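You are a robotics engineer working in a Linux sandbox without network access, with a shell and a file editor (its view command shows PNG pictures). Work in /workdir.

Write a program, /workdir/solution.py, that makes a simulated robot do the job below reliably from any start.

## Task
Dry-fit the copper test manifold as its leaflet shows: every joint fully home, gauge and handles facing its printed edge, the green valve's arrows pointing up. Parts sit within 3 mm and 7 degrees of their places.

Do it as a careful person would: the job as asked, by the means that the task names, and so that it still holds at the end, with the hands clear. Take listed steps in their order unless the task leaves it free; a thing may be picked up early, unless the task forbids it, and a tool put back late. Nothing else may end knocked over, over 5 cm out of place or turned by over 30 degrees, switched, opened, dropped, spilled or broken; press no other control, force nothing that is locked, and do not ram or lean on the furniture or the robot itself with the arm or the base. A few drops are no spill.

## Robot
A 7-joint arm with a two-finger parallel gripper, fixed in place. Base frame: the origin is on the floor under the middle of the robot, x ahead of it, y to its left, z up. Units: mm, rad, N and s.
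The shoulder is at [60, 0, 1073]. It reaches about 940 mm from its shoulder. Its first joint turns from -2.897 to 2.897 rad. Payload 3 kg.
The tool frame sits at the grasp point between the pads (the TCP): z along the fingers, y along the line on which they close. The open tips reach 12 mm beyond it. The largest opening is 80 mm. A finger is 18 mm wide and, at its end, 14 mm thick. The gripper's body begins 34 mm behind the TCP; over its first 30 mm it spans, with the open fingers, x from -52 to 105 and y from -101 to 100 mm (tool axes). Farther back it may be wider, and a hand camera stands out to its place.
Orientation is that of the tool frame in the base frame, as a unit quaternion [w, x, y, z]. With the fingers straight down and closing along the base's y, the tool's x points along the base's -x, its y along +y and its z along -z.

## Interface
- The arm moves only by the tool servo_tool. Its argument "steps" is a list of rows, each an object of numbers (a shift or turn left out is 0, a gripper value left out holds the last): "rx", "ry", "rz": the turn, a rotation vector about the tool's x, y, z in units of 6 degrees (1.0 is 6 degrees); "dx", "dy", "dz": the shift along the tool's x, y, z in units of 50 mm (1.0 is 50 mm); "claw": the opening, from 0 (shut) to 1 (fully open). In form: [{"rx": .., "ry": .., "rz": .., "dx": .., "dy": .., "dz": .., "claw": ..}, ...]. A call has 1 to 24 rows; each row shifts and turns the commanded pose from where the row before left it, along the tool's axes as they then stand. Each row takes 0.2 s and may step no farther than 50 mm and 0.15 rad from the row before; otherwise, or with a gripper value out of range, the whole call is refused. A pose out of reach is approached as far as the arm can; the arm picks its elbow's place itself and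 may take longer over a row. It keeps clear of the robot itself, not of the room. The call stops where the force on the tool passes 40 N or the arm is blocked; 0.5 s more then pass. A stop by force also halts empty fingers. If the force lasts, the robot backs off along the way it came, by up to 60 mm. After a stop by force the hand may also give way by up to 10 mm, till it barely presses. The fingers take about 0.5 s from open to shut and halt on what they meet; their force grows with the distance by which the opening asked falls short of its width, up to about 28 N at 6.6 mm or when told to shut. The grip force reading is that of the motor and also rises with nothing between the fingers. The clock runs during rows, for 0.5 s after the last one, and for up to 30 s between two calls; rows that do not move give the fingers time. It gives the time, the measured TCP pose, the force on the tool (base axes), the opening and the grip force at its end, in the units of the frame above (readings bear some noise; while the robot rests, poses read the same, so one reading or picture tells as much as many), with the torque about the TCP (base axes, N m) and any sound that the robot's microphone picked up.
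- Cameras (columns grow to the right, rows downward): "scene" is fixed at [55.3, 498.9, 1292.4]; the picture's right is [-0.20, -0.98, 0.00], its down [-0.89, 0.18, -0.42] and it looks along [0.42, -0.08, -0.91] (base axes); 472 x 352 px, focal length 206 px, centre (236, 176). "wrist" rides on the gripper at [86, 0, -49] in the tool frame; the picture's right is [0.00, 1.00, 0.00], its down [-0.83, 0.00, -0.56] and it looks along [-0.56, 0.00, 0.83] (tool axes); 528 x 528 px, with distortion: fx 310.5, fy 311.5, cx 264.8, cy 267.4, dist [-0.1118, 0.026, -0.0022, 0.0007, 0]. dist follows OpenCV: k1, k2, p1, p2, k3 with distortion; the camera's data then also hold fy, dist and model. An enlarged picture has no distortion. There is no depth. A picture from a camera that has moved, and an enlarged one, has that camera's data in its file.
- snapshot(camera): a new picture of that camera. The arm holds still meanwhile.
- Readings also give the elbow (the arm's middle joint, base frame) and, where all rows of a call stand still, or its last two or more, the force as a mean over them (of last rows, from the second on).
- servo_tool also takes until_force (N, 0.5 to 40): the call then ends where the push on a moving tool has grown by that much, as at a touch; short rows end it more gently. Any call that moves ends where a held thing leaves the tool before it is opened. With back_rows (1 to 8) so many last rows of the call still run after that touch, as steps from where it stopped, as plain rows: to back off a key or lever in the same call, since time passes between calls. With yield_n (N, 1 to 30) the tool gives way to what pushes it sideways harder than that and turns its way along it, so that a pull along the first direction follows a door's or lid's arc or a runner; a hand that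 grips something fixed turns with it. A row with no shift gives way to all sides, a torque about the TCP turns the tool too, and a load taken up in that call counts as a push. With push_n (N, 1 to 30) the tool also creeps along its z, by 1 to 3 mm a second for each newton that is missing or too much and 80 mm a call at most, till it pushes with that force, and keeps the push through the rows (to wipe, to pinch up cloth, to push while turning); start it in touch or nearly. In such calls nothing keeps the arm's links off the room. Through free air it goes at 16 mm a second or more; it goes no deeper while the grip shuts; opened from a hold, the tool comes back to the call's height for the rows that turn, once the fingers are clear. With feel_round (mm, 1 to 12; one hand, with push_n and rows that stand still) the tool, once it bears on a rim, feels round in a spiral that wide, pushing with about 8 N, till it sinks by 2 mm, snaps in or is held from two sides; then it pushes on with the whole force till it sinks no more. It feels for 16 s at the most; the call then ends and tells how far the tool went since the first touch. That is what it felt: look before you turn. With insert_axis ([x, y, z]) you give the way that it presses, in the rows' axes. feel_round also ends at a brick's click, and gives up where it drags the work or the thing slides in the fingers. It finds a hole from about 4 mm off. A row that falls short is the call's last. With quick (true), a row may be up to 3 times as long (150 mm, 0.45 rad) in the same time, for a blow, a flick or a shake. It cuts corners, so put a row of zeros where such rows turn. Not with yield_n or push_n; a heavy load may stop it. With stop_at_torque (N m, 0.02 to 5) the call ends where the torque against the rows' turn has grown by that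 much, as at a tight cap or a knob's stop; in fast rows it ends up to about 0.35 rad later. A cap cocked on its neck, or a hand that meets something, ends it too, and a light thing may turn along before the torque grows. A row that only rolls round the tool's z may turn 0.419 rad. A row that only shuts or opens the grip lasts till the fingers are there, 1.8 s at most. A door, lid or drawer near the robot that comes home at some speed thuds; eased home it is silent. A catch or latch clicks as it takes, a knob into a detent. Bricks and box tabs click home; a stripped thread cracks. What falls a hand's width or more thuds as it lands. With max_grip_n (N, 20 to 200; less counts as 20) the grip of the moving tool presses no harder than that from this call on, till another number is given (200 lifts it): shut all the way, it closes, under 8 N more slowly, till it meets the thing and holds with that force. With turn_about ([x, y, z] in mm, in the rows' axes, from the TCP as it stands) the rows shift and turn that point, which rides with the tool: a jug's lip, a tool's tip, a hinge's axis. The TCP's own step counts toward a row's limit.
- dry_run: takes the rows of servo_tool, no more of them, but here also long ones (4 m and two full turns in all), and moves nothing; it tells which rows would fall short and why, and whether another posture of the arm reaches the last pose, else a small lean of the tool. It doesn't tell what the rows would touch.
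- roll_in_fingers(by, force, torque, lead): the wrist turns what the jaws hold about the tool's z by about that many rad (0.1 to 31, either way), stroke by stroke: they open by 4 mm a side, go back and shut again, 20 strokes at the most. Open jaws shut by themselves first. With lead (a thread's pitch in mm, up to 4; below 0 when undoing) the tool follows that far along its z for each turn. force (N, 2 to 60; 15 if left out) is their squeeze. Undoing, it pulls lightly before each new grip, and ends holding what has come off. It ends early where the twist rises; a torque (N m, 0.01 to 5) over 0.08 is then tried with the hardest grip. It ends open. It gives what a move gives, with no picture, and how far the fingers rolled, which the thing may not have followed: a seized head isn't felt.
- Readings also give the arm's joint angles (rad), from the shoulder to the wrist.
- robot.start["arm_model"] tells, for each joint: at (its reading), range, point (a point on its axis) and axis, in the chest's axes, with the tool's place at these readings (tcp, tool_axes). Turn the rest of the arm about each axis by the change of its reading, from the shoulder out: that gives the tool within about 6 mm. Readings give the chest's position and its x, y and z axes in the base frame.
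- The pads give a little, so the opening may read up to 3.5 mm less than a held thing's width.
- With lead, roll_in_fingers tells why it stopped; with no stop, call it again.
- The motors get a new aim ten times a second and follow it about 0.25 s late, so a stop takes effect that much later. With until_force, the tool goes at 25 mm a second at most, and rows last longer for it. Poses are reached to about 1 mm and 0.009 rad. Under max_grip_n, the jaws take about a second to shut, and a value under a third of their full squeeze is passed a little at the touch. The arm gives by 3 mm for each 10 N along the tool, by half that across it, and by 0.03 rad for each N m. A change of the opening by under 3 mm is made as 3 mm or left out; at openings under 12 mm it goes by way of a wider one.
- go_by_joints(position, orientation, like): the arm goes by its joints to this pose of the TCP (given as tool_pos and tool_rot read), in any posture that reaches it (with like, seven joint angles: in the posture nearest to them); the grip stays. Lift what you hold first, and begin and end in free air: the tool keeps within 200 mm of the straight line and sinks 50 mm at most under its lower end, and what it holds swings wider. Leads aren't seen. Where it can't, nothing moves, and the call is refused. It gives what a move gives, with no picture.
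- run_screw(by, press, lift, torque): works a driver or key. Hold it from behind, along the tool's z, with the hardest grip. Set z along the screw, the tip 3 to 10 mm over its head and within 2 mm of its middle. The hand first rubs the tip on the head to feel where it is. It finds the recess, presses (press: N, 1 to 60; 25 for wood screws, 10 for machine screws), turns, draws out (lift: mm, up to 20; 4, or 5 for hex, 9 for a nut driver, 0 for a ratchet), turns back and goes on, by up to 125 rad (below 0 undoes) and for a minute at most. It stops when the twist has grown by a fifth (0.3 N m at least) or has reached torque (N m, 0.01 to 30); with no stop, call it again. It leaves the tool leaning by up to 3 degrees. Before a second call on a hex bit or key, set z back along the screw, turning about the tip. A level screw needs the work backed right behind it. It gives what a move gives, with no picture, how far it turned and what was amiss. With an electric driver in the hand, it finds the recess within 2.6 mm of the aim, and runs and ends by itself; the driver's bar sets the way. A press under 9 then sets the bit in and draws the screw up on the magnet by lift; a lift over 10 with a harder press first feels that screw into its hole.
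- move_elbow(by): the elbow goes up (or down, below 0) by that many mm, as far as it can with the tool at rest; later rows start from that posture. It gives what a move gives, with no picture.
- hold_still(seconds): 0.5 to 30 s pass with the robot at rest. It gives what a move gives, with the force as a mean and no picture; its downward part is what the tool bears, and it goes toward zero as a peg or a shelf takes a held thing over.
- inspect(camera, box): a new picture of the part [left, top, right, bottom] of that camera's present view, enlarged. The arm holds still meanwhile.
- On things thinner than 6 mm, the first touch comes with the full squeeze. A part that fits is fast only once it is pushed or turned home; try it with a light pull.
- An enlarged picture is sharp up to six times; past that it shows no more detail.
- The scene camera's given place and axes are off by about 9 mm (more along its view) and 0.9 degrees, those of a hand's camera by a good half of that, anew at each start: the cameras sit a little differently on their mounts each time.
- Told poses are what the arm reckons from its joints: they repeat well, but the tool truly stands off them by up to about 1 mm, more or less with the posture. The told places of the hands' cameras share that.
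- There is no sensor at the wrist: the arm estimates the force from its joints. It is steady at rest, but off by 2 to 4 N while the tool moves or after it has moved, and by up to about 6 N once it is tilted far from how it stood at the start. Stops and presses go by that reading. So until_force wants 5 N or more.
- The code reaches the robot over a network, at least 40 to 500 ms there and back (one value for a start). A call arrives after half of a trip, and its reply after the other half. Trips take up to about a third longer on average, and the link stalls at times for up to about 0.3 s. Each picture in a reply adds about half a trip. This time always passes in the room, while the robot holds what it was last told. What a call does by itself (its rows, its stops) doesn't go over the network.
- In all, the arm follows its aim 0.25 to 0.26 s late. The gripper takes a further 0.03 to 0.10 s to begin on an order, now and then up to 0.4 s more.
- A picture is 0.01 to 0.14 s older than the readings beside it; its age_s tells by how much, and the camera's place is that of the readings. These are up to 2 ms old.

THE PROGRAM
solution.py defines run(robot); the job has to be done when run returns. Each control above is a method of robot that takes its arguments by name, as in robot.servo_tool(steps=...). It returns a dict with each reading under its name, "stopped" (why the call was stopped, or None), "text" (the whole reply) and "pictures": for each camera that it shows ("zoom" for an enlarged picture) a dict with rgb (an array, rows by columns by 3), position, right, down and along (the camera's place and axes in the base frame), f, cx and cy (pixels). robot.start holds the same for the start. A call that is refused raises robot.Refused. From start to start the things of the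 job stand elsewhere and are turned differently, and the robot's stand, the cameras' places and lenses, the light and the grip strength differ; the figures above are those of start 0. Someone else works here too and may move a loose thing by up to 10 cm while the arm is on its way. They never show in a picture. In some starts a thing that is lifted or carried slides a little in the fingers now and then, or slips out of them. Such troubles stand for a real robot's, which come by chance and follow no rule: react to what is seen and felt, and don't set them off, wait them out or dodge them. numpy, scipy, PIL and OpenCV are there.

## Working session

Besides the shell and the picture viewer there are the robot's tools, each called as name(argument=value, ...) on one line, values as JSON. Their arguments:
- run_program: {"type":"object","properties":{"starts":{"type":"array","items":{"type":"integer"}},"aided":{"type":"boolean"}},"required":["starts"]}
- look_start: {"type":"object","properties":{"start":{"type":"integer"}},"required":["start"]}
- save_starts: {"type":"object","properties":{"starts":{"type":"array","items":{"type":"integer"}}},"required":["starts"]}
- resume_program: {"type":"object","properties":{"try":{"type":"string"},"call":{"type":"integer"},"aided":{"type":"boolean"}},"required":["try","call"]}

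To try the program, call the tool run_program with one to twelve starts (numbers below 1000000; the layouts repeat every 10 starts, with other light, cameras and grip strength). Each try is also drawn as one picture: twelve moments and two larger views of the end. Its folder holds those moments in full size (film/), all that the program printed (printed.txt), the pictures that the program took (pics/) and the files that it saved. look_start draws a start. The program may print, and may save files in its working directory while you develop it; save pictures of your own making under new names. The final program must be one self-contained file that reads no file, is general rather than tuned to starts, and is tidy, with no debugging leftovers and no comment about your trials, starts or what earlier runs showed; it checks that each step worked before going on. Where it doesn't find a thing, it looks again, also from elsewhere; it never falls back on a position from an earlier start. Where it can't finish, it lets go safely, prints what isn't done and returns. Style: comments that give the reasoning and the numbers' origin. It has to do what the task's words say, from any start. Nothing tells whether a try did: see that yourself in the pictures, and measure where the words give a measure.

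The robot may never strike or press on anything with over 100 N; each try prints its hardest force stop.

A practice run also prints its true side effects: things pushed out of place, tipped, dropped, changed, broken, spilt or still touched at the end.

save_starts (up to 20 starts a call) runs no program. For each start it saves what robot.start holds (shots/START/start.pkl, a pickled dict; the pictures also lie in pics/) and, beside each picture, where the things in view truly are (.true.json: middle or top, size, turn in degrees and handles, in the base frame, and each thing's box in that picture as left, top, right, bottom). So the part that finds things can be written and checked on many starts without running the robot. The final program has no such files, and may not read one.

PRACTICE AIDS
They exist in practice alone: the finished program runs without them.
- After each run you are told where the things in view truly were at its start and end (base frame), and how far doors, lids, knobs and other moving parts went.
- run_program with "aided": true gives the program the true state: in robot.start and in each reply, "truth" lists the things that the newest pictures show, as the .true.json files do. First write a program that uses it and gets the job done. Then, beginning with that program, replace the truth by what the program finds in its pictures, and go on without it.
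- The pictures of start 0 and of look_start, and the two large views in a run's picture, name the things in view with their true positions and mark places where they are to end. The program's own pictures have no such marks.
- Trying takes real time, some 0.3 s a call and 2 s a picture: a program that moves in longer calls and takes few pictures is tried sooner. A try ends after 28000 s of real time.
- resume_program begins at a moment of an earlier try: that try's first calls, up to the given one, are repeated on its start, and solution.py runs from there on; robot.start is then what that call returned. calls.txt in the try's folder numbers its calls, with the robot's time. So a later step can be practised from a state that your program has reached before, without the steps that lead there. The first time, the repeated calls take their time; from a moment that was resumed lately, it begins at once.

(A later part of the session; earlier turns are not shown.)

View /workdir/view/a.png

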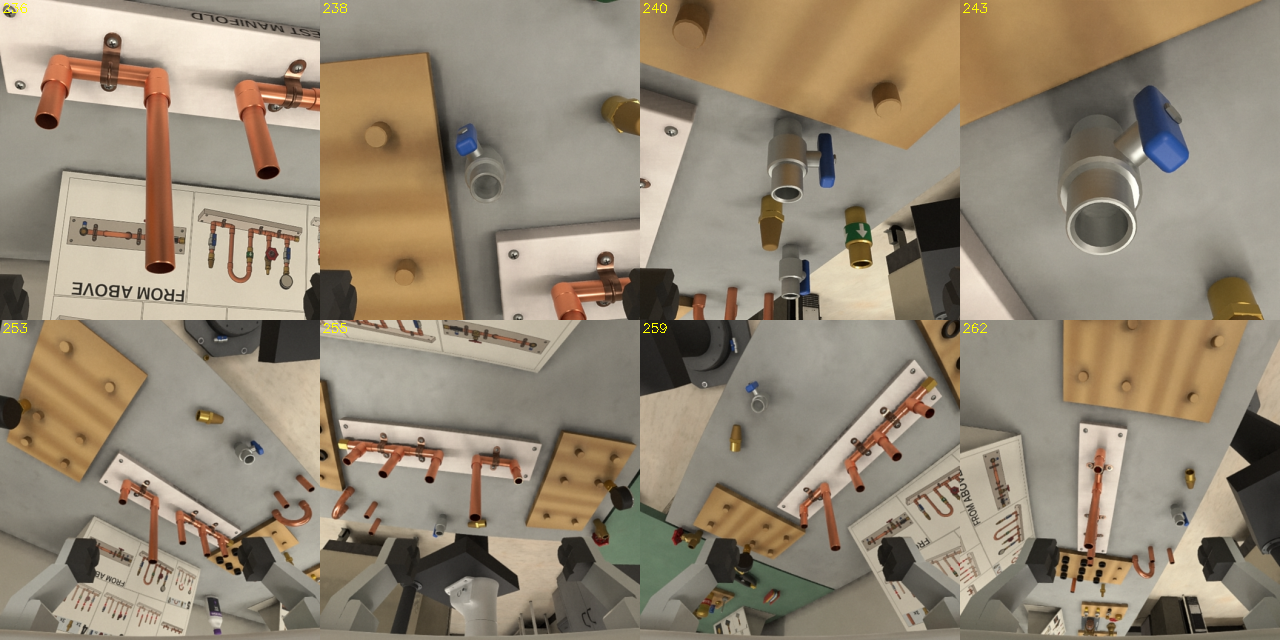

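```bash
cd /workdir && wc -l src/* && grep -n "^def \|^class \|^    def " src/*.py | cut -c1-140
```

```text
   290 src/a_geom.py
   228 src/b_models.py
   246 src/c_view.py
   158 src/d_arm.py
   212 src/e_search.py
   364 src/f_scene.py
   343 src/g_plan.py
   195 src/h_arm.py
   787 src/i_job.py
  2823 total
src/a_geom.py:29:def unit(v):
src/a_geom.py:34:def rot(vector):
src/a_geom.py:38:def rotvec(R):
src/a_geom.py:42:def pose(R=np.eye(3), p=(0, 0, 0)):
src/a_geom.py:49:def inverse(T):
src/a_geom.py:54:def apply(T, points):
src/a_geom.py:59:def shifted(T, by):
src/a_geom.py:63:def frame_along(axis):
src/a_geom.py:70:def angle_between(a, b):
src/a_geom.py:74:def wrap(angle):
src/a_geom.py:78:def heading(v):
src/a_geom.py:82:class Cone:
src/a_geom.py:87:    def __init__(self, a, b, ra, rb, colour, rims=None, sides=True, bore=-np.inf):
src/a_geom.py:95:    def distance(self, points):
src/a_geom.py:102:    def entry(self, eye, rays):
src/a_geom.py:120:    def edges(self, eye, pitch):
src/a_geom.py:138:    def surface(self, pitch):
src/a_geom.py:150:class Box:
src/a_geom.py:153:    def __init__(self, low, high, colour, frame=np.eye(4), sides=True, r=0.0):
src/a_geom.py:159:    def distance(self, points):
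src/a_geom.py:163:    def entry(self, eye, rays):
src/a_geom.py:171:    def edges(self, eye, pitch):
src/a_geom.py:184:    def surface(self, pitch):
src/a_geom.py:190:class Tube:
src/a_geom.py:193:    def __init__(self, spine, r, colour):
src/a_geom.py:199:    def distance(self, points):
src/a_geom.py:202:    def entry(self, eye, rays):
src/a_geom.py:207:    def rings(self, axes, pitch, n):
src/a_geom.py:214:    def edges(self, eye, pitch):
src/a_geom.py:220:    def surface(self, pitch):
src/a_geom.py:225:class Shape:
src/a_geom.py:228:    def __init__(self, solids):
src/a_geom.py:234:    def distance(self, points):
src/a_geom.py:237:    def gap(self, xyz, apron=20, pitch=2):
src/a_geom.py:253:    def entries(self, eye, rays):
src/a_geom.py:256:    def hides(self, eye, points, slack=0.6):
src/a_geom.py:266:    def edges(self, eye, pitch):
src/a_geom.py:275:    def skin(self, pitch):
src/a_geom.py:283:def spread_out(points, n):
src/b_models.py:12:def round_z(z0, z1, r, colour, x=0.0, y=0.0, r1=None, **more):
src/b_models.py:16:def round_y(y0, y1, r, colour, z, **more):
src/b_models.py:20:def socket(mouth, floor, colour, r=10.5, x=0.0, chamfered=True):
src/b_models.py:29:class Site:
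src/b_models.py:33:    def __init__(self, a, b, width, cost=0.0, across=None):
src/b_models.py:38:class Kind:
src/b_models.py:43:    def __init__(self, name, solids, mark, sites=(), spins=False, twin=None, heft=0.15, back=-Y, slouch=0.0,
src/b_models.py:54:    def flip(self, axis):
src/b_models.py:59:class Thing:
src/b_models.py:63:    def __init__(self, kind, where, merit=1.0):
src/b_models.py:67:    def centre(self):
src/b_models.py:71:    def lies(self):
src/b_models.py:74:    def skin(self, pitch):
src/b_models.py:77:    def distance(self, points):
src/b_models.py:81:def gap(points, things, within=20):
src/b_models.py:92:def end_to_end(length):
src/b_models.py:97:def riser(name, length):
src/b_models.py:105:def arch(degrees):
src/b_models.py:111:def handwheel():
src/b_models.py:175:def pegs(*places):
src/b_models.py:189:class Slot:
src/b_models.py:192:    def __init__(self, kind, *on):
src/b_models.py:202:def leaflet_steps():
src/b_models.py:215:def fingers(opening, pad=0.0):
src/c_view.py:5:def told_pose(picture):
src/c_view.py:10:def ramp(value, zero, one):
src/c_view.py:14:class Camera:
src/c_view.py:17:    def __init__(self, in_tool):
src/c_view.py:22:    def take(self, picture, opening):
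src/c_view.py:37:class View:
src/c_view.py:40:    def __init__(self, camera, rgb, K, told, usable, opening):
src/c_view.py:47:    def pose(self):
src/c_view.py:51:    def eye(self):
src/c_view.py:55:    def matrix(self):
src/c_view.py:58:    def pixels(self, points):
src/c_view.py:63:    def project(self, points):
src/c_view.py:66:    def rays(self, uv):
src/c_view.py:70:    def inside(self, uv, margin=1):
src/c_view.py:73:    def scale(self, point):
src/c_view.py:77:    def clear(self, pad=1.5):
src/c_view.py:85:    def sees(self, points):
src/c_view.py:88:    def resized(self, gain, low=0, high=None):
src/c_view.py:99:    def around(self, point, radius, scale):
src/c_view.py:105:    def tint(self):
src/c_view.py:111:    def colours(self):
src/c_view.py:137:    def tones(self):
src/c_view.py:143:    def grain(self):
src/c_view.py:151:    def render(self, things):
src/c_view.py:177:def sample(image, uv):
src/c_view.py:186:class Sight:
src/c_view.py:190:    def __init__(self, view, outline, place):
src/c_view.py:193:    def nearest_edges(self, uv, normal, spread):
src/c_view.py:210:def align(sights, start, prior, spreads, within=0.5):
src/c_view.py:244:def motion(x):
src/d_arm.py:5:def downward(look, lean=0.0):
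src/d_arm.py:11:class Chain:
src/d_arm.py:14:    def __init__(self, start):
src/d_arm.py:28:    def forward(self, q):
src/d_arm.py:38:    def room(self, q):
src/d_arm.py:43:    def most_room(self, places, fingers):
src/d_arm.py:52:    def solve(self, q, goals, rounds, tidy=0.0):
src/d_arm.py:72:    def ease(self, q):
src/d_arm.py:79:    def postures(self, goals):
src/d_arm.py:91:    def stages(self, a, b):
src/d_arm.py:98:    def polar(self, T):
src/d_arm.py:112:    def roll(self, T):
src/d_arm.py:115:    def cartesian(self, numbers):
src/d_arm.py:122:    def arc(self, a, b, pitch=25.0):
src/d_arm.py:129:    def follow(self, q, path):
src/d_arm.py:140:def line(a, b, pitch=25.0):
src/d_arm.py:148:def backward(legs):
src/d_arm.py:152:def rows_along(path):
src/e_search.py:8:def sphere(n):
src/e_search.py:18:def looks_of(kind, faces=110, edges=90):
src/e_search.py:42:class Evidence:
src/e_search.py:46:    def __init__(self, view, known):
src/e_search.py:57:    def maps(self, kind, blur):
src/e_search.py:69:    def spots(self, P, points, slack):
src/e_search.py:79:    def facing(self, kind, poses):
src/e_search.py:84:    def score(self, kind, poses, blur):
src/e_search.py:97:    def tally(self, thing):
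src/e_search.py:107:def support(thing, sheets):
src/e_search.py:112:def search(kind, sheets, guesses, penalty=lambda kind, poses: 0, free=1, keep=24):
src/e_search.py:120:    def judge(poses, blur):
src/e_search.py:139:def outline_in(view, kind, known, pitch):
src/e_search.py:144:    def outline(T):
src/e_search.py:152:def polish(thing, views, known, prior, spreads, about=None, close_to=None, within=0.5):
src/e_search.py:162:    def moved(x):
src/e_search.py:177:def volume(sheets, colours, frame, low, high, pitch):
src/e_search.py:195:def peaks(field, frame, low, pitch, least):
src/e_search.py:203:def guesses_at(kind, colour, seeds, turns):
src/e_search.py:211:def any_heading(n):
src/f_scene.py:16:def find_manifold(views):
src/f_scene.py:32:def bench_tint(views):
src/f_scene.py:40:def pad_edges(opening):
src/f_scene.py:50:def calibrate(camera, manifold, views, pad_views):
src/f_scene.py:53:    def place(x):
src/f_scene.py:56:    def sight(view):
src/f_scene.py:83:def in_plain_sight(points, thing, view, known):
src/f_scene.py:89:def dial_vote(gauge, views, known):
src/f_scene.py:105:def arrow_vote(valve, views, known):
src/f_scene.py:124:def in_hand(held, view, known):
src/f_scene.py:134:    def consider(start, handicap):
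src/f_scene.py:157:def on_joint(part, views, known):
src/f_scene.py:173:class Scene:
src/f_scene.py:176:    def __init__(self, manifold):
src/f_scene.py:182:    def bench(self):
src/f_scene.py:185:    def things(self, *without):
src/f_scene.py:189:    def forget(self, part):
src/f_scene.py:194:    def slot_of(self, part):
src/f_scene.py:197:    def wanted(self, kind):
src/f_scene.py:200:    def remoteness(self, point):
src/f_scene.py:203:    def credible(self, part):
src/f_scene.py:207:    def needed(self):
src/f_scene.py:213:    def missing(self):
src/f_scene.py:218:    def local(self, points):
src/f_scene.py:221:    def off_row(self, points):
src/f_scene.py:226:    def find_furniture(self, views):
src/f_scene.py:261:    def map_bench(self, views):
src/f_scene.py:275:    def rested(self, part, views, known):
src/f_scene.py:284:    def identify(self, seed, colour, views):
src/f_scene.py:330:    def shows(self, thing, views, instead_of=None):
src/f_scene.py:337:    def review(self, views, middle, size):
src/g_plan.py:15:def hand_points(opening):
src/g_plan.py:20:def opening_for(width, skew):
src/g_plan.py:25:def skewed(T, skew):
src/g_plan.py:29:class Grips:
src/g_plan.py:32:    def __init__(self, kind):
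src/g_plan.py:38:    def on_site(kind, site):
src/g_plan.py:79:def equivalents(kind, flips=True):
src/g_plan.py:85:def alike(part):
src/g_plan.py:100:class Planner:
src/g_plan.py:103:    def __init__(self, chain):
src/g_plan.py:108:    def slack(self, poses, points, things):
src/g_plan.py:115:    def link_slack(self, postures, things):
src/g_plan.py:126:    def reach_costs(self, poses, things):
src/g_plan.py:134:    def visit_costs(self, poses, openings, things, leaving=False):
src/g_plan.py:152:    def lean_costs(self, grips, places, weight):
src/g_plan.py:168:    def plan(self, part, things, goal=None, source=None, limit=9.0):
src/g_plan.py:204:    def take(self, part, things, limit=9.0):
src/g_plan.py:214:    def place(self, held, opening, things, goals, fees):
src/g_plan.py:221:    def plan_push(self, part, way, things, stick=None):
src/g_plan.py:255:    def viewpoints(self, camera, target, distances, pitches, things, lowest=0.0):
src/g_plan.py:276:    def climb(self, T, height, points, things):
src/g_plan.py:285:    def passable(self, path, points, things, margin):
src/g_plan.py:291:    def ways(self, start, goal, points, things, ceiling):
src/g_plan.py:305:    def routes(self, posture, start, goal, onward, points, things, ceiling):
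src/g_plan.py:315:    def raised(self, T, height):
src/g_plan.py:322:    def wriggle(self, posture, T, points, things):
src/g_plan.py:332:    def way_up(self, posture, T, points, things, ceiling):
src/h_arm.py:5:class Mishap(Exception):
src/h_arm.py:9:class Dropped(Mishap):
src/h_arm.py:13:class Refusal(Mishap):
src/h_arm.py:17:class Arm:
src/h_arm.py:20:    def __init__(self, robot):
src/h_arm.py:30:    def tool(self):
src/h_arm.py:35:    def opening(self):
src/h_arm.py:39:    def loose_opening(self):
src/h_arm.py:44:    def load(self):
src/h_arm.py:48:    def call(self, control, **arguments):
src/h_arm.py:58:    def servo(self, rows, **options):
src/h_arm.py:61:    def feel(self, path, force):
src/h_arm.py:73:    def land(self, goal, force, pitch, early):
src/h_arm.py:83:    def glide(self, path):
src/h_arm.py:88:    def shift(self, by):
src/h_arm.py:91:    def settle(self, goal):
src/h_arm.py:95:    def open(self, width):
src/h_arm.py:99:    def shut(self):
src/h_arm.py:102:    def outline(self):
src/h_arm.py:108:    def headroom(self):
src/h_arm.py:112:    def go(self, goal, things, then=None, may_rise=True, may_swing=True):
src/h_arm.py:141:    def rise(self, things):
src/h_arm.py:152:    def by_joints(self, goal, posture):
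src/h_arm.py:165:    def swing(self, goal, posture):
src/h_arm.py:173:    def travel(self, legs):
src/h_arm.py:179:    def picture(self, point=None, radius=None):
src/h_arm.py:185:    def picture_of(self, points, margin):
src/i_job.py:11:class Lost(Exception):
src/i_job.py:15:def attempt(action, *arguments):
src/i_job.py:27:class Job:
src/i_job.py:28:    def __init__(self, robot):
src/i_job.py:38:    def things(self, *without):
src/i_job.py:43:    def tour(self, target, number, distances, pitches, radius=None, subject=None, lowest=0.0):
src/i_job.py:73:    def overview(self, target, number):
src/i_job.py:77:    def get_bearings(self):
src/i_job.py:116:    def search_near(self, point):
src/i_job.py:123:    def search_all(self):
src/i_job.py:136:    def examine(self, part):
src/i_job.py:165:    def slot_pose(self, slot):
src/i_job.py:168:    def spots(self, part, things, room):
src/i_job.py:187:    def resting_places(self, part, things, rests, chance=0.0):
src/i_job.py:202:    def plan_move(self, part, slot=None):
src/i_job.py:239:    def access(self, part, things):
src/i_job.py:244:    def choose(self, kind):
src/i_job.py:256:    def in_the_way(self, chosen):
src/i_job.py:274:    def blocker(self, part, works):
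src/i_job.py:290:    def pushes(self, part, stick):
src/i_job.py:307:    def pushers(self, part):
src/i_job.py:321:    def grasp(self, move, views):
src/i_job.py:358:    def pick_up(self, move, views):
src/i_job.py:366:    def nudge(self, part, way):
src/i_job.py:382:    def back_off(self):
src/i_job.py:388:    def withdraw(self):
src/i_job.py:395:    def check_load(self, *more):
src/i_job.py:405:    def carry(self, goal, height):
src/i_job.py:410:    def draw_off(self, slot):
src/i_job.py:435:    def put_down(self, goal):
src/i_job.py:452:    def unload(self):
src/i_job.py:465:    def joint_pose(self, slot, goal, view):
src/i_job.py:483:    def line_up(self, slot, nominal):
src/i_job.py:504:    def push_home(self, goal):
src/i_job.py:525:    def lean_of(self, slot, part):
src/i_job.py:530:    def set_upright(self, slot):
src/i_job.py:539:    def insert(self, slot, nominal):
src/i_job.py:558:    def measure(self, slot, least=0.4):
src/i_job.py:580:    def reseat(self, slot, move, high, turn, views):
src/i_job.py:598:    def make_sure(self, slot):
src/i_job.py:619:    def take_down(self, slot):
src/i_job.py:628:    def handle(self, move, views, slot=None):
src/i_job.py:637:    def look_over(self, part):
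src/i_job.py:648:    def set_aside(self, part):
src/i_job.py:656:    def push(self, part, way, riser):
src/i_job.py:674:    def free(self, part):
src/i_job.py:692:    def take_stock(self, slot):
src/i_job.py:712:    def advance(self, slot):
src/i_job.py:731:    def step(self, slot):
src/i_job.py:747:    def build(self):
src/i_job.py:768:    def stand_clear(self):
src/i_job.py:778:def run(robot):
```

```bash
cd /workdir && sed -n 1,470p src/i_job.py
```

```text
# ----------------------------------------------------------------------------- the job

HOVER = 13.0        # a part waits so far over its joint; the camera then still sees the rim below it
ASIDE = 130.0       # a part put down keeps so far from the sockets, out of the hand's way there
CLEARLY = 0.55      # with so many of its edges met, it's known how a part sits in the hand
OVER_COCKS = GAUGE, SILENCER    # the tops of the stacks that a ball cock's lever pulls on


class Lost(Exception):
    """The job can't go on."""


def attempt(action, *arguments):
    """Does something and tells whether it went as planned. Numerical errors count as mishaps too:
    they come of pictures that show too little, and the next ones will differ."""
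    try:
        action(*arguments)
    except (Mishap, ValueError, cv2.error) as mishap:
        log('MISHAP', mishap, '' if isinstance(mishap, Mishap) else __import__('traceback').format_exc())  # dev
        print(f'Set back: {mishap}.')
        return False
    return True


class Job:
    def __init__(self, robot):
        self.arm = Arm(robot)
        self.planner, self.scene = self.arm.planner, None
        self.touched = False    # whether the hand has touched anything since the last inspection
        self.reseated = Counter()   # how often the part in each slot was put right
        self.missed = []        # where the last look before a grip didn't show the part
        self.trapped = None     # a part that the hand couldn't get at
        self.stalls = 0         # how often no way to free one was found since the last part was fitted
        self.unfound = Counter()    # the kinds that the last search of the whole bench left missing

    def things(self, *without):
        return self.scene.things(*without) if self.scene else []

    # ---- looking

    def tour(self, target, number, distances, pitches, radius=None, subject=None, lowest=0.0):
        """Pictures of a target from so many directions, as different as the arm can make them
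        and, if there is a subject, with as little as possible in front of it."""
        arm, things = self.arm, self.things()
        poses, looks, costs = self.planner.viewpoints(arm.camera, target, distances, pitches, things, lowest)
        costs += 0.3 * RANDOM.random(len(costs))    # so that looking again isn't looking the same way
        # The first look at the gauge is at its dial or its back.
        edge_on = 2 * ramp(np.abs(looks @ subject.pose[:3, 1]), 0.5, 0.2) if subject and subject.kind is GAUGE else 0
        if subject is not None:
            probes = apply(subject.pose, subject.kind.probes[:16])
            near = [(t.kind.shape, inverse(t.pose)) for t in self.things(subject) if t.distance(target) < 200]
            for i, eye in enumerate(apply(poses, arm.camera.in_tool[None, :3, 3])[:, 0]):
                hidden = [shape.hides(apply(into, eye), apply(into, probes), 3) for shape, into in near]
                costs[i] += 2.5 * np.any(hidden, 0).mean()
        views = []
        while len(views) < number and np.isfinite(costs).any():
            swing = np.abs(arm.chain.roll(poses) - arm.chain.roll(arm.tool))
            best = np.argmin(costs + 0.12 * swing + (0 if views else edge_on))
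            try:
                arm.go(poses[best], things)
            except Mishap:
                log('view', sys.exc_info()[1])  # dev
                costs[best] = np.inf
                continue
            views.append(arm.picture(None if radius is None else target, radius))
            costs += 3 * ramp(angle_between(looks, looks[best]), 1.1, 0)
        if subject is not None and not views:
            raise Mishap(f'the camera cannot get a look at the {subject.kind.name}')
        return views

    def overview(self, target, number):
        """Whole pictures from above everything on the bench."""
        return self.tour(target, number, (400, 460), (55, 68, 82), lowest=self.scene.bench + 295)

    def get_bearings(self):
        """Finds the manifold, calibrates the camera on it and surveys the bench."""
        arm, shoulder = self.arm, self.arm.chain.shoulder
        arm.shift(Z * max(arm.ceiling - 30 - arm.tool[2, 3], 1))
        pads = []
        for opening, box in ((24, [165, 320, 365, 520]), (80, [90, 178, 440, 528])):
            arm.open(opening)
            pads.append(arm.camera.take(arm.robot.inspect(camera='wrist', box=box)['pictures']['zoom'], arm.opening))
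        views, manifold = [], None
        for azimuths in ((60, 22, -16), (-55, 3, 41, 100), (-95, 140)):
            for azimuth in np.radians(azimuths):
                place = shoulder + rot(Z * azimuth) @ (430, 0, 10)
                arm.go(pose(downward(azimuth, -0.15), place), [])
                views.append(arm.picture())
            arm.camera.cast = arm.camera.cast + bench_tint(views)
            manifold = find_manifold(views)
            if manifold:
                break
        else:
            raise Lost('the manifold was not found')
        scene = self.scene = Scene(manifold)
        self.planner.bench = scene.bench
        for _ in range(3):
            for x in (400, 190, -30, -240, -440):
                views += self.overview(apply(manifold.pose, (x, -30, 30)), 3)
            arm.camera.cast = arm.camera.cast + bench_tint(views)
            scene.manifold = calibrate(arm.camera, manifold, views, pads)
            if scene.manifold.merit > 0.5:
                break
            arm.camera.error = np.eye(4)
            manifold = scene.manifold = find_manifold(views) or manifold
        else:
            raise Lost('the pictures of the manifold do not agree')
        self.planner.bench, arm.ceiling = scene.bench, scene.bench + 340
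        scene.find_furniture(views)
        scene.review(views, apply(scene.manifold.pose, (-40, -40, 55)), (1100, 560, 100))
        scene.map_bench(views)
        report(self)  # dev

    def search_near(self, point):
        """Looks over the bench round a point for parts that have been moved or have fallen."""
        middle = np.append(point[:2], self.scene.bench + 30)
        before = list(self.scene.loose)  # dev
        self.scene.review(self.overview(middle, 4), middle + 40 * Z, (520, 520, 130))
        log('search_near', [(t.kind.name, self.scene.local(t.centre).round(), round(t.merit, 2)) for t in self.scene.loose if t not in before])  # dev

    def search_all(self):
        """Looks over the bench again, bit by bit and from closer by, till no part is missing."""
        scene = self.scene
        scene.loose = scene.needed()
        for x, y in [*product((-100, 130, -330, 350, -530), [20]), *product((-420, -140, 140, 400), [-170]), (560, 0)]:
            middle = apply(scene.manifold.pose, (x, y, 35))
            views = self.tour(middle, 4, (300, 380), (45, 65, 85))
            scene.review(views, middle + 70 * Z, (360, 420, 200))
            log('search_all', x, y, [(t.kind.name, self.scene.local(t.centre).round(), round(t.merit, 2)) for t in scene.loose])  # dev
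            if not scene.missing():
                break
        self.unfound = scene.missing()

    def examine(self, part):
        """Looks closely at a part and its neighbours. Gives the part as it's found afresh, and
        the views; it may also turn out to be gone, or to be another kind. What stands behind it
        can fool two views, so it takes four to tell that."""
        scene, middle, found = self.scene, part.centre, [part]

        def nearest(things):
            return min(things, key=lambda thing: np.linalg.norm(thing.centre - middle))

        for number in (2, 4):
            views = self.tour(middle, number, (240, 320), (38, 52, 70), 70 + part.kind.shape.reach, nearest(found))
            scene.loose = [thing for thing in scene.loose if thing not in found]
            found = scene.review(views, middle, (150, 150, 70 + 2 * part.kind.shape.reach))
            log('examine', part.kind.name, scene.local(middle).round(), [(t.kind.name, scene.local(t.centre).round(), round(t.merit, 2), t.note, tr(t)) for t in found])  # dev
            same = [thing for thing in found if thing.kind is part.kind and scene.credible(thing)]
            if same or not found:
                break
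        if not same:
            self.search_near(middle)
            raise Mishap(f'the {part.kind.name} is not where it was seen')
        part = nearest(same)
        if part.kind is CHECK and arrow_vote(part, views, self.things(part)) < 0:
            part.pose = part.pose @ CHECK.flip(X)
        if part.kind is GAUGE and dial_vote(part, views, self.things(part)) < 0:
            part.pose = part.pose @ GAUGE.flip(Z)
        return part, views

    # ---- choosing

    def slot_pose(self, slot):
        return self.scene.manifold.pose @ slot.pose

    def spots(self, part, things, room):
        """A few places on the bench with so much room, near the part and out of the way, with a fee for each."""
        scene = self.scene
        places = scene.places[(scene.off_row(scene.places) > ASIDE) & (scene.local(scene.places)[:, 1] < 100)]
        free = np.minimum(gap(places + 18 * Z, things, 100), 100)
        radius = np.linalg.norm((places - self.arm.chain.shoulder)[:, :2], axis=1)
        fees = (100 - free) / 40 + np.linalg.norm(places - part.centre, axis=1) / 500 + np.abs(radius - 560) / 400
        # A part that slips or topples may roll a hand's length, so it should have bench all round it.
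        around = cKDTree(scene.places).query_ball_point(places, 120, return_length=True)
        fees += 4 * (1 - around / around.max(initial=1))
        # The hand has to lean to raise a lying part, and needs room for that.
        fees += 3 * ramp(gap(places, [t for t in scene.loose if t.lies and t in things], 220), 220, 120)
        fees[free < room] = np.inf
        chosen = []
        while len(chosen) < 5 and np.isfinite(fees).any():
            chosen.append((places[fees.argmin()], fees.min()))
            fees[np.linalg.norm(places - chosen[-1][0], axis=1) < 90] = np.inf
        return chosen

    def resting_places(self, part, things, rests, chance=0.0):
        """The End at which the part rests on a free spot, turned like one of the rests."""
        shape, poses, fees = part.kind.shape, [], []
        spread = max(np.linalg.norm((shape.skin(3) - shape.centre) @ rest[:2].T, axis=1).max() for rest in rests)
        spots = self.spots(part, things, max(spread + 8, 35))
        for rest in rests:
            foot = np.append((rest @ shape.centre)[:2], (shape.skin(3) @ rest[2]).min())
            for turn in rot(np.outer(np.arange(16) * np.pi / 8, Z)):
                for place, fee in spots:
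                    poses.append(pose(turn @ rest, place - turn @ foot))
                    fees.append(fee + chance * RANDOM.random())
        if not poses:
            raise Mishap('there is no free spot on the bench')
        return End(np.array(poses), fees - np.min(fees), 0.5)

    def plan_move(self, part, slot=None):
        """The next Move for a part, or None, and whether it goes into the slot. It does if the part
        is of that kind and one grip serves both ends at ease; else the part is put where it can be
        gripped better, standing if it can be. Each such stop on the bench costs 2."""
        kind, things, plan, options = part.kind, self.things(part), self.planner.plan, [(np.inf, None, False)]
        hold = self.planner.take(part, things)
        if hold is None:
            return None, False

        def least():
            return min(option[0] for option in options)

        here = End(alike(part), 0.0, 0.5, hold.skew)
        ends = [(self.resting_places(part, things, [kind.standing]), 2)]
        if slot and kind is slot.kind and not hold.skew:
            ends.insert(0, (End(self.slot_pose(slot) @ equivalents(kind, flips=kind is BEND), 0.0, 1.0), 0))
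        # A leaning hand's camera is too low to see well how far off a joint is. That makes it worth
        # more to stand a lying part up first.
        worth = 0
        for end, toll in ends:
            if least() + worth > 4 and (move := plan(part, things, end, here)):
                options.append((move.cost + toll - worth, move, toll == 0))
                worth = 3 * part.lies * ramp(angle_between((move.goal @ move.grip)[:3, 2], -Z), 0.5, 0.8)
        # Else it's first laid where it can be raised from; that place is found from the far end.
        for rests in [kind.lying] + ([] if kind.spins else [[part.pose[:3, :3]]]):
            for end, toll in ends[::-1]:
                if least() > 6.5 and (later := plan(part, things, end, self.resting_places(part, things, rests))):
                    if move := plan(part, things, End(later.source @ equivalents(kind), 0.0, 0.5), here):
                        options.append((move.cost + 1 + (later.cost + toll) / 2 + 3, move, False))
        # As a last resort, any other place and face may do better than this one.
        for rests in (kind.lying, alike(part)[:1, :3, :3]):
            if least() < np.inf:
                break
            if move := plan(part, things, self.resting_places(part, things, rests, 2), here, 14):
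                options.append((move.cost, move, False))
        return min(options, key=lambda option: option[0])[1:]

    def access(self, part, things):
        """What it costs to take hold of a part; 5 stands for all that's worse."""
        move = self.planner.plan(part, things, limit=5)
        return move.cost if move else 5

    def choose(self, kind):
        """Of the loose parts of a kind, one that is easy to take and near the sockets."""
        def rank(part):
            return min(self.scene.off_row(part.centre) / 70, 3)

        parts = sorted((part for part in self.scene.needed() if part.kind is kind), key=rank)
        best, least = parts[0], np.inf
        for part in parts if len(parts) > 1 else []:
            if rank(part) < least and (cost := rank(part) + self.access(part, self.things(part))) < least:
                best, least = part, cost
        return best

    def in_the_way(self, chosen):
        """A part that lies where a slot is, or that the hand would no longer get at with ease once
        the slots before its own are filled."""
        empty = [slot for slot in SLOTS if slot not in self.scene.fitted]
        for part in self.scene.needed():
            own = max((i for i, slot in enumerate(empty) if slot.kind is part.kind), default=len(empty))
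            ghosts = [Thing(slot.kind, self.slot_pose(slot)) for slot in empty[:own]]
            away = gap(part.skin(6), ghosts, 220).min()
            # For a part far out, the arm stretches low over the bench.
            far = np.linalg.norm((part.centre - self.arm.chain.shoulder)[:2]) > 760
            if part is chosen or (away > (220 if part.lies else 120) and not far):
                continue
            later = self.access(part, self.things(part, chosen) + ghosts)
            if away < 4 or (later > 1.8 and later > self.access(part, self.things(part)) + 1):
                return part
            if later == 5 and part.lies and self.access(part, self.things(*self.scene.loose) + ghosts) == 5:
                return part

    def blocker(self, part, works):
        """The next part to take away so that something `works` among the things that are left, or
        None. All other parts are thought away, and put back one by one as long as it still works:
        first the fitted ones, from the bottom up."""
        fitted = self.scene.fitted
        below = {fitted[slot]: [fitted.get(other) for other in slot.below] for slot in SLOTS if slot in fitted}
        gone = [*below, *(t for t in self.scene.needed() if t is not part)]
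        if works(self.things(part, *gone)) is None:
            return None
        for thing in list(gone):
            rest = [t for t in gone if t is not thing]
            if not set(below.get(thing, ())) & set(gone) and works(self.things(part, *rest)) is not None:
                gone = rest
        tops = [t for t in gone[::-1] if not any(t in lower for lower in below.values())]
        return next((t for t in tops if self.planner.take(t, self.things(t))), None)

    def pushes(self, part, stick):
        """Ways to push a lying part along its axis, a little off that, or across it, the best
        first: to where it can be gripped, or at least to a freer and nearer place."""
        fixed, remoteness, options = [self.scene.manifold, *self.scene.furniture], self.scene.remoteness, []
        turns = np.add.outer((0, np.pi), (0, 0.45, -0.45, np.pi / 2)) + heading(part.pose[:3, 2])
        for ahead in rot(np.outer(turns, Z))[..., 0]:
            for length in (25, 60, 110, 180):
                moved, way = Thing(part.kind, shifted(part.pose, length * ahead)), (length + CLOSE) * ahead
                # It mustn't go toward the bench's rim.
                if (remoteness(moved.centre) > max(remoteness(part.centre) + 3, 10)
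                        or self.planner.plan_push(part, way, fixed, stick) is None):
                    break
                hold = self.planner.take(moved, fixed, 6)
                options.append((length / 150 + np.linalg.norm(moved.centre - self.arm.chain.shoulder) / 100
                                + (hold.cost if hold else 7), way))
        return [way for _, way in sorted(options, key=lambda option: option[0])]

    def pushers(self, part):
        """What may push a part: the bare fingertips, or else the longest riser with nothing on it,
        used as a stick. Gives that riser, and itself as the hand would hold it."""
        scene = self.scene
        yield None, None
        taken = [part] + [scene.fitted.get(below) for slot in scene.fitted for below in slot.below]
        for kind, riser in product((LONG, MEDIUM), [*scene.fitted.values(), *scene.needed()]):
            if riser.kind is kind and riser not in taken and not riser.lies:
                if move := self.planner.plan(riser, self.things(riser)):
                    yield riser, Thing(kind, inverse(move.grip))
                    return

    # ---- handling

    def grasp(self, move, views):
        """Closes the fingers on the part, after a last look from just before it."""
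        arm, scene, part = self.arm, self.scene, move.part
        goal = skewed(move.source @ move.grip, move.skew)
        arm.go(goal @ pose(p=-STAND_OFF * Z), self.things(), then=goal)
        view = arm.picture(part.centre, part.kind.shape.reach + 15)
        seen = polish(Thing(part.kind, move.source), views + [view], self.things(part), FREE, (1.5, 0.7))
        in_sight, right = scene.shows(part, [view])
        alone = polish(seen, [view], self.things(part), FREE / 10, (0.7,))
        log('pick', (seen.centre - part.centre), seen.merit, alone.merit, in_sight, right, tr(seen))  # dev
        # A pipe that is seen end on shows little of its colour, but fine edges. If the part was missed
        # here before and then found in the same place, it's the view that is poor, and less is asked.
        doubts = sum(np.linalg.norm(place - part.centre) < 3 for place in self.missed)
        if in_sight > 0.3 and alone.merit < (0.35 if right > 0.4 else 0.65) * 0.6 ** doubts:
            self.missed.append(part.centre)
            raise Mishap(f'the {part.kind.name} seems to have been moved')
        goal, opening = skewed(seen.pose @ move.grip, move.skew), opening_for(move.width, move.skew)
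        # The bench's height is known better than the part's, and the fingertips stay above it.
        goal = shifted(goal, Z * max(scene.bench + 0.7 - apply(goal, hand_points(opening))[:, 2].min(), 0))
        self.touched = True
        arm.open(opening)
        arm.settle(goal @ pose(p=-32 * Z))
        if not arm.land(goal, 8, 5, early=3):
            self.planner.refused.append(goal)
            self.withdraw()
            raise Mishap(f'the fingers met something on the way to the {part.kind.name}')
        arm.shut()
        log('grip', arm.opening, move.width, (inverse(goal) @ arm.tool)[:3, 3])  # dev
        # The pads give, so the opening reads up to 3.5 mm less; a hexagon may be held by its flats.
        if not -5.5 < arm.opening - move.width < 2.5:
            arm.open(max(opening, arm.loose_opening))
            self.withdraw()
            raise Mishap(f'the fingers did not close on the {part.kind.name} as planned')
        scene.forget(part)
        arm.held = Thing(part.kind, inverse(arm.tool) @ goal @ inverse(move.grip))
        arm.held.pose[1, 3] = inverse(move.grip)[1, 3]      # the pads have centred it

    def pick_up(self, move, views):
        """Grasps a part and lifts it clear of its place."""
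        source = self.scene.slot_of(move.part)
        self.grasp(move, views)
        if source:
            self.draw_off(source)
        self.arm.shift(Z * LIFT)

    def nudge(self, part, way):
        """Pushes a part out of a place where the fingers can't get round it."""
        arm, self.touched = self.arm, True
        start = self.planner.plan_push(part, way, self.things(part), arm.held)
        self.planner.pushes_made += 1
        if start is None:
            raise Mishap(f'the {part.kind.name} cannot be pushed as planned')
        log('nudge', part.kind.name, self.scene.manifold.pose[:3, :3].T @ way, self.planner.chain.polar(start), bool(arm.held))  # dev
        arm.go(start @ pose(p=-STAND_OFF * Z), self.things(), then=start)
        arm.shut()
        arm.settle(start @ pose(p=-32 * Z))
        if arm.land(start, 8, 5, early=3):
            arm.feel(line(arm.tool, shifted(start, way), 5), 9)
            part.pose = shifted(part.pose, (arm.tool - start)[:3, 3] - CLOSE * unit(way))
        self.back_off()

    def back_off(self):
        """Backs off along the fingers; the second half only as far as the elbow has room."""
        arm = self.arm
        path = line(arm.tool, arm.tool @ pose(p=-STAND_OFF * Z), 12)
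        arm.glide(path[:max(4, np.sum(arm.chain.most_room(path[:, :3, 3], path[:, :3, 2]) > 0.15))])

    def withdraw(self):
        """Lets go, and gets the fingers clear."""
        if self.arm.held:
            self.arm.open(self.arm.loose_opening)
        self.back_off()
        self.arm.open(80)

    def check_load(self, *more):
        """Measures how the part sits in the hand, in a picture that also shows these points."""
        arm = self.arm
        load = arm.load
        points = np.vstack([apply(load.pose, load.kind.probes), arm.tool[:3, 3], *more])
        view = arm.picture_of(points, 12)
        arm.held = in_hand(arm.held, view, self.things())
        log('   ', tr(arm.load))  # dev
        return view

    def carry(self, goal, height):
        """Carries the load to so high over a pose of the part."""
        grip = inverse(self.arm.held.pose)
        self.arm.go(shifted(goal, Z * height) @ grip, self.things(), then=goal @ grip)

    def draw_off(self, slot):
        """Draws the load most of the way off its joint. It may jam there and take the part below along.
        A side force of some 15 N, the way that the stack leans, binds the lower joints harder by
        their longer levers; a picture then has to show that they have stayed."""
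        arm, scene, home, rise = self.arm, self.scene, self.arm.tool, Z * (JOINT - 4)
        below = [scene.fitted[other] for other in slot.below]

        def came_along(part, view):
            known = self.things(part) + [arm.load]
            stayed, risen = (polish(Thing(part.kind, T), [view], known, RESTING, (1.5, 0.7)).merit
                             for T in (part.pose, shifted(part.pose, rise)))
            log('draw off', part.kind.name, stayed, risen)  # dev
            return risen > stayed + 0.08

        for lean in (2.5, 3.5, 3.5):
            start = shifted(home, -lean * scene.manifold.pose[:3, 1])
            arm.glide(np.concatenate([line(arm.tool, start), line(start, shifted(start, rise), 1.5)]))
            view = arm.picture_of(np.vstack([arm.load.skin(10), *(part.skin(10) for part in below)]), 12)
            if not any(came_along(part, view) for part in below):
                return
            arm.feel(line(arm.tool, shifted(home, -4 * Z), 2), 15)
        scene.fitted[slot] = arm.load
        self.withdraw()
        raise Mishap(f'{slot.name} does not come off alone')

    def put_down(self, goal):
        """Sets the load down on the bench, by touch."""
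        arm = self.arm
        self.carry(goal, LIFT)
        self.check_load()
        tool = goal @ inverse(arm.held.pose)
        if angle_between(tool[:3, 2], arm.tool[:3, 2]) > 0.12 and arm.held.merit > CLEARLY:
            raise Mishap(f'the {arm.held.kind.name} has swivelled in the fingers, so its place is chosen anew')
        if self.planner.slack(tool[None], hand_points(arm.loose_opening), self.things())[0] < -1.5:
            # It has slid in the fingers, so it goes down as it hangs.
            tool = shifted(arm.tool, Z * (self.scene.bench - arm.load.skin(3)[:, 2].min()))
        arm.settle(shifted(tool, Z * (10 if arm.held.merit > CLEARLY else 30)))
        arm.land(shifted(tool, -Z * 12), 5, 1.5, early=14.5)
        log('put', (arm.tool - tool)[:3, 3])  # dev
        self.scene.loose.append(arm.load)
        self.withdraw()

    def unload(self):
        """Gets the hand free after a mishap: the load goes down standing, or as it hangs, or else
        with the fingers straight down, where it may tip over as they open."""
        arm, things = self.arm, self.things()
        for rest in (arm.held.kind.standing, arm.load.pose[:3, :3], downward(0) @ arm.held.pose[:3, :3]):
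            goals, fees, *_ = self.resting_places(arm.load, things, [rest])
            # The fingertips may reach a little lower than the part does.
            goals, fees = np.concatenate([goals, shifted(goals, 5 * Z)]), np.concatenate([fees, fees + 5])
            goal = self.planner.place(arm.held, arm.loose_opening, things, goals, fees)
            if goal is not None:
                return self.put_down(goal)
        raise Mishap(f'the {arm.held.kind.name} cannot be put down')

    def joint_pose(self, slot, goal, view):
        """The goal moved onto the joint as the view shows it; a stack may lean a little."""
        if not slot.below:
            plate = polish(self.scene.manifold, [view], [self.arm.load], [1, 1, 1e-3, 1e-5, 1e-5, 1e-5], (1.5, 0.7),
                           close_to=goal[:3, 3])
            return shifted(goal, (plate.pose - self.scene.manifold.pose)[:3, 3])
```

```bash
cd /workdir && cat src/h_arm.py && sed -n 1,14p src/g_plan.py && sed -n 250,343p src/g_plan.py
```

```text
# ----------------------------------------------------------------------------- moving

class Mishap(Exception):
    """A step went otherwise than planned; the job looks afresh and tries again."""


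class Dropped(Mishap):
    """The fingers are empty when they shouldn't be."""


class Refusal(Mishap):
    """The robot turned a call down, and nothing moved."""


class Arm:
    """The robot's calls, with a check of each reply."""

    def __init__(self, robot):
        self.robot, self.now = robot, robot.start
        self.chain = Chain(robot.start)
        self.planner = Planner(self.chain)
        self.lens = robot.start['pictures']['wrist']
        self.camera = Camera(inverse(self.tool) @ told_pose(self.lens))
        self.held = None    # the part between the fingers, posed in the tool's frame
        self.ceiling = self.chain.shoulder[2]       # a height at which the hand clears everything

    @property
    def tool(self):
        w, x, y, z = self.now['tool_rot']
        return pose(Rotation.from_quat([x, y, z, w]).as_matrix(), self.now['tool_pos'])

    @property
    def opening(self):
        return self.now['grip_width']

    @property
    def loose_opening(self):
        """The opening that frees what the fingers are shut on."""
        return min(self.opening + PLAY, 80)

    @property
    def load(self):
        """The held part in the base frame."""
        return Thing(self.held.kind, self.tool @ self.held.pose)

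    def call(self, control, **arguments):
        before = self.opening
        try:
            self.now = control(**arguments)
        except self.robot.Refused as refusal:
            raise Refusal(f'the robot refused a move ({refusal})') from None
        trace(self, arguments)  # dev
        if self.held and (self.opening < min(before - 7, 6) or 'left the tool' in self.now['text']):
            raise Dropped(f'the {self.held.kind.name} slipped out of the fingers')

    def servo(self, rows, **options):
        self.call(self.robot.servo_tool, steps=rows, **options)

    def feel(self, path, force):
        """Goes along a path till the push has grown by the force; True if it has."""
        rows = rows_along(path)
        for first in range(0, len(rows), 24):
            self.servo(rows[first:first + 24], **({'until_force': force} if force else {}))
            if self.now['stopped']:
                return True
            if 'out of reach' in self.now['text']:
                self.planner.refused.append(path[-1])
                raise Mishap('the arm fell short of a pose')
        return False

    def land(self, goal, force, pitch, early):
        """Goes to a pose by touch; True if it got to within `early` of it. The force reading jumps
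        by a few newtons as the arm starts, so a stop before that has to come twice to count."""
        for _ in range(2):
            self.feel(line(self.tool, goal, pitch), force)
            if np.linalg.norm((self.tool - goal)[:3, 3]) < early:
                return True
            log('  early', (self.tool - goal)[:3, 3], self.now['force'], self.now['stopped'])  # dev
        return False

    def glide(self, path):
        """Goes along a path that should be free."""
        if self.feel(path, None):
            raise Mishap(f"the arm was stopped on its way ({self.now['stopped']})")

    def shift(self, by):
        self.glide(line(self.tool, shifted(self.tool, by)))

    def settle(self, goal):
        """Takes out what is left between the tool and a pose close by."""
        self.glide(line(self.tool, goal, 12))

    def open(self, width):
        self.held = None
        self.servo([{'claw': min(width / 80, 1.0)}, {}])

    def shut(self):
        self.servo([{'claw': 0.0}, {}, {}, {}])

    def outline(self):
        """Points on the fingers and on what they hold."""
        points = hand_points(self.opening)
        return points if self.held is None else np.vstack([points, self.held.skin(5)])

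    @property
    def headroom(self):
        """The height at which the hand and its load clear everything."""
        return self.ceiling + (self.held.kind.height if self.held else 0)

    def go(self, goal, things, then=None, may_rise=True, may_swing=True):
        """Takes the tool to a goal by the lowest clear way, in a posture from which it can go on
        to the pose `then`. Rows let the elbow drift toward the joints' ends; where that would
        cramp the arm, it goes high over everything by its joints, into a fresh posture."""
        planner, start, now = self.planner, self.tool, self.now['joint angles']
        then, points = goal if then is None else then, self.outline()
        (fresh,), (ease,) = self.chain.postures(then[None])
        cramped = []
        for legs, posture in planner.routes(now, start, goal, then, points, things, self.headroom):
            if self.chain.ease(posture) > min(ease[0] - 0.1, 0.08 if self.held else 0.22):
                return self.travel(legs)
            cramped.append((self.chain.ease(posture), legs))
        # The way down is found backward from a good posture at its end, so it leads to that.
        up = planner.way_up(now, start, points, things, self.headroom)
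        for posture in fresh[ease > -1] if up and may_swing else ():
            before = self.chain.follow(posture, line(then, goal))
            if before is not None and (down := planner.way_up(before[-1], goal, points, things, self.headroom)):
                self.travel(up[0])
                if self.swing(down[0][-1][-1], down[1]):
                    return self.travel(backward(down[0]))
                return self.go(goal, things, then, may_rise=False, may_swing=False)
        if cramped:
            return self.travel(max(cramped, key=lambda route: route[0])[1])
        if may_rise and not up:
            self.rise(things)
            return self.go(goal, things, then, may_rise=False)
        planner.refused.append(then)
        raise Mishap('no clear way was found for the hand')

    def rise(self, things):
        """Takes the hand up over everything; out of a tight spot, it first goes in small steps."""
        for _ in range(20):
            here = self.now['joint angles'], self.tool, self.outline(), things
            if up := self.planner.way_up(*here, self.headroom):
                return self.travel(up[0])
            if (step := self.planner.wriggle(*here)) is not None:
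                log('wriggle', (step - self.tool)[:3, 3])  # dev
                self.settle(step)
        raise Mishap('the hand is hemmed in')

    def by_joints(self, goal, posture):
        """Goes to a pose by the joints, if the robot finds a way; tells whether it did."""
        x, y, z, w = Rotation.from_matrix(goal[:3, :3]).as_quat().tolist()
        try:
            self.call(self.robot.go_by_joints, position=goal[:3, 3].tolist(), orientation=[w, x, y, z],
                      like=posture.tolist())
        except Refusal:
            log('refused', self.now['joint angles'], posture)  # dev
            return False
        if self.now['stopped']:
            raise Mishap(f"the arm was stopped on its way ({self.now['stopped']})")
        return True

    def swing(self, goal, posture):
        """Goes to a pose high up by the joints; tells whether it got there. Where the shoulder has to
        unwind, the tool would sag by more than the robot allows, and then it takes short stages."""
        if self.by_joints(goal, posture):
            return True
        stages = self.chain.stages(self.now['joint angles'], posture)
        return all(map(self.by_joints, [*self.chain.forward(stages)[0], goal], [*stages, posture]))

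    def travel(self, legs):
        """One call for each leg, since the arm cuts the corners within a call."""
        for leg in legs:
            if np.abs(leg[-1] - self.tool)[:3].dot([100, 100, 100, 1]).max() > 1.5:
                self.glide(np.concatenate([self.tool[None], leg[1:]]))

    def picture(self, point=None, radius=None):
        """The hand camera's whole view, or the part of it within a radius of a point."""
        if point is None:
            return self.camera.take(self.robot.snapshot(camera='wrist')['pictures']['wrist'], self.opening)
        return self.picture_of(point[None], radius)

    def picture_of(self, points, margin):
        """An enlarged picture that shows these points, with a margin (mm) round each."""
        local = apply(inverse(self.tool @ self.camera.in_tool @ self.camera.error), points)
        size, scale = len(self.lens['rgb']), self.lens['f'] / np.maximum(local[:, 2:], 40)
        centre = self.lens['cx'], self.lens['cy']
        low, high = (np.clip(centre + edge((local[:, :2] + side * margin) * scale, 0), 0, size)
                     for edge, side in ((np.min, -1), (np.max, 1)))
        half = max((high - low).max() / 2, size / 12)     # it's sharp up to six times
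        middle = np.clip((low + high) / 2, half, size - half)
        box = [int(round(edge)) for edge in (*(middle - half), *(middle + half))]
        return self.camera.take(self.robot.inspect(camera='wrist', box=box)['pictures']['zoom'], self.opening)


# ----------------------------------------------------------------------------- planning

PALM_SHAPE = Shape(PALM)
PALM_POINTS = PALM_SHAPE.skin(11)
FINGER_POINTS = Shape(fingers(2)).skin(4.5)
PLAY = 13.0         # how much wider than a part the fingers open to go round it
LIFT = 46.0         # a part goes straight up and down by so much, out of a cup or onto a joint
CLOSE = 5.0         # a push begins so far from the part
STAND_OFF = 70.0    # from so far back along the fingers, the hand camera looks straight at a part
TO_CAMERA = unit(np.array([86.0, 0, -49]))      # from the TCP, in the tool's axes


            costs[live] += self.visit_costs(moved, np.full(len(live), opening), around) / 3
            if stick and len(live):
                costs[live[self.slack(moved, pusher, around) < 1]] = np.inf
        return poses[costs.argmin()] if np.isfinite(costs.min()) else None

    def viewpoints(self, camera, target, distances, pitches, things, lowest=0.0):
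        """Tool poses from which the camera looks at the target, the directions of those looks,
        and their costs."""
        radial = heading(target - self.chain.shoulder)
        tilt = np.arcsin(camera.in_tool[2, 2])      # how far it looks down when the fingers do
        poses, costs = [], []
        for turn in np.arange(12) * np.pi / 6:
            for pitch in np.radians(pitches):
                R = downward(radial + turn, tilt - pitch)
                for k, distance in enumerate(distances):
                    eye = target - distance * R @ camera.in_tool[:3, 2]
                    poses.append(pose(R, eye - R @ camera.in_tool[:3, 3]))
                    costs.append(0.4 * k)
        poses, costs = np.array(poses), np.array(costs)
        fine = (self.slack(poses, hand_points(80), things) > 18) & (poses[:, 2, 3] > lowest)
        poses, costs = poses[fine], costs[fine]
        if len(poses):
            costs = costs + self.reach_costs(poses, things)
        poses, costs = poses[np.isfinite(costs)], costs[np.isfinite(costs)]
        return poses, poses[:, :3, :3] @ camera.in_tool[:3, 2], costs

    def climb(self, T, height, points, things):
        """Clear legs from a pose up to a height, or None. A hand that leans in under something
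        has to back out first."""
        need, back = min(self.slack(T[None], points, things)[0] - 2, 0), -STAND_OFF * T[:3, 2]
        for way in (0 * back, back, back * (X + Y), 2 * back):
            legs = [line(T, shifted(T, way)), line(shifted(T, way), self.raised(shifted(T, way), height))]
            if all(self.slack(leg, points, things).min() > need for leg in legs):
                return legs

    def passable(self, path, points, things, margin):
        """Whether a path leaves the margin to spare; at its ends there may be less, if that soon grows."""
        slack, steps = self.slack(path, points, things), np.arange(len(path))
        need = np.minimum(max(slack[0], 4) - 1.5 + steps, max(slack[-1], 4) - 1.5 + steps[::-1])
        return (slack > np.minimum(need, margin)).all()

    def ways(self, start, goal, points, things, ceiling):
        """Ways from start to goal that are clear for the hand and its load, the lowest first: up,
        across and down, each leg as a list of poses. Tight ways come last."""
        direct = self.chain.arc(start, goal)
        for margin in (12, 6):
            if len(direct) < 3 or self.passable(direct, points, things, margin):
                yield [direct]
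            for height in np.arange(min(start[2, 3], goal[2, 3], ceiling - 30) + 25, ceiling + 25, 28):
                up, down = (self.climb(T, height, points, things) for T in (start, goal))
                if up and down:
                    across = self.chain.arc(up[-1][-1], down[-1][-1])
                    if self.passable(across, points, things, margin):
                        yield up + [across] + backward(down)

    def routes(self, posture, start, goal, onward, points, things, ceiling):
        """Of the lowest few ways, those that the arm can follow from a posture, and on to the pose
        `onward`; each with the posture in which it ends."""
        for _, legs in zip(range(6), self.ways(start, goal, points, things, ceiling)):
            postures = self.chain.follow(posture, np.concatenate(legs + [line(goal, onward)]))
            if postures is not None:
                room, slack = self.chain.room(postures), self.link_slack(postures, things)
                if room.min() > min(0.05, room[0] - 0.01) and slack.min() > min(0, slack[0] - 3):
                    yield legs, postures[-1]

    def raised(self, T, height):
        """The pose lifted to a height; at the edge of the arm's reach it's also drawn inward."""
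        out = (T[:3, 3] - self.chain.shoulder) * [1, 1, 0]
        lift = max(height - T[2, 3], 0)
        inward = np.clip(np.linalg.norm(out) - 700, 0, 0.6 * max(lift - 80, 0))
        return shifted(T, lift * Z - inward * unit(out))

    def wriggle(self, posture, T, points, things):
        """A pose close by that is higher and leaves more room to the hand and the joints, or None."""
        steps = RANDOM.uniform(-1, 1, (400, 6)) * (np.arange(400) > 0)[:, None]     # the first stays put
        poses = pose(rot(0.07 * steps[:, 3:]) @ T[:3, :3], T[:3, 3] + 9 * steps[:, :3])
        postures, left = self.chain.solve(np.tile(posture, (400, 1)), poses, 4)
        slack = np.minimum(self.slack(poses, points, things), self.link_slack(postures, things))
        gains = poses[:, 2, 3] + 2 * np.minimum(slack, 15) + 300 * np.minimum(self.chain.room(postures), 0.4)
        best = np.argmax(np.where((left < 1) & (slack > min(slack[0] - 0.3, 1)), gains, -np.inf))
        return poses[best] if best else None

    def way_up(self, posture, T, points, things, ceiling):
        """A route from a pose to one high over the bench, and its last posture, or None. It ends
        upright if it can; a hand that still leans hangs lower, so it goes higher."""
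        azimuth, radius, _, u, v, roll = self.chain.polar(T)
        easy = np.clip(roll, 0.6 - self.chain.high[6], -0.6 - self.chain.low[6])
        tops = (0, 640, easy), (0.5, 560, roll), (1, 480, roll), (0, 520, easy / 2), (1.4, 480, roll)
        for keep, farthest, turn in tops:
            height = ceiling + 80 * min(keep * np.hypot(u, v), 1)
            numbers = azimuth, np.clip(radius, 420, farthest), height, keep * u, keep * v, turn
            top = self.chain.cartesian(np.array([numbers]))[0]
            for route in self.routes(posture, T, top, top, points, things, ceiling):
                return route
```

```bash
cd /workdir && cat > solution.py <<'E'
def run(robot):
    s = robot.start
    for k in ('t', 'tool_pos', 'tool_rot', 'grip_width', 'grip_force', 'force', 'stopped'):
        print(k, s.get(k))
    print(s.get('text', '')[:700])
    robot.snapshot(camera='scene')
    robot.snapshot(camera='wrist')
E
```

```text
(no output)
```

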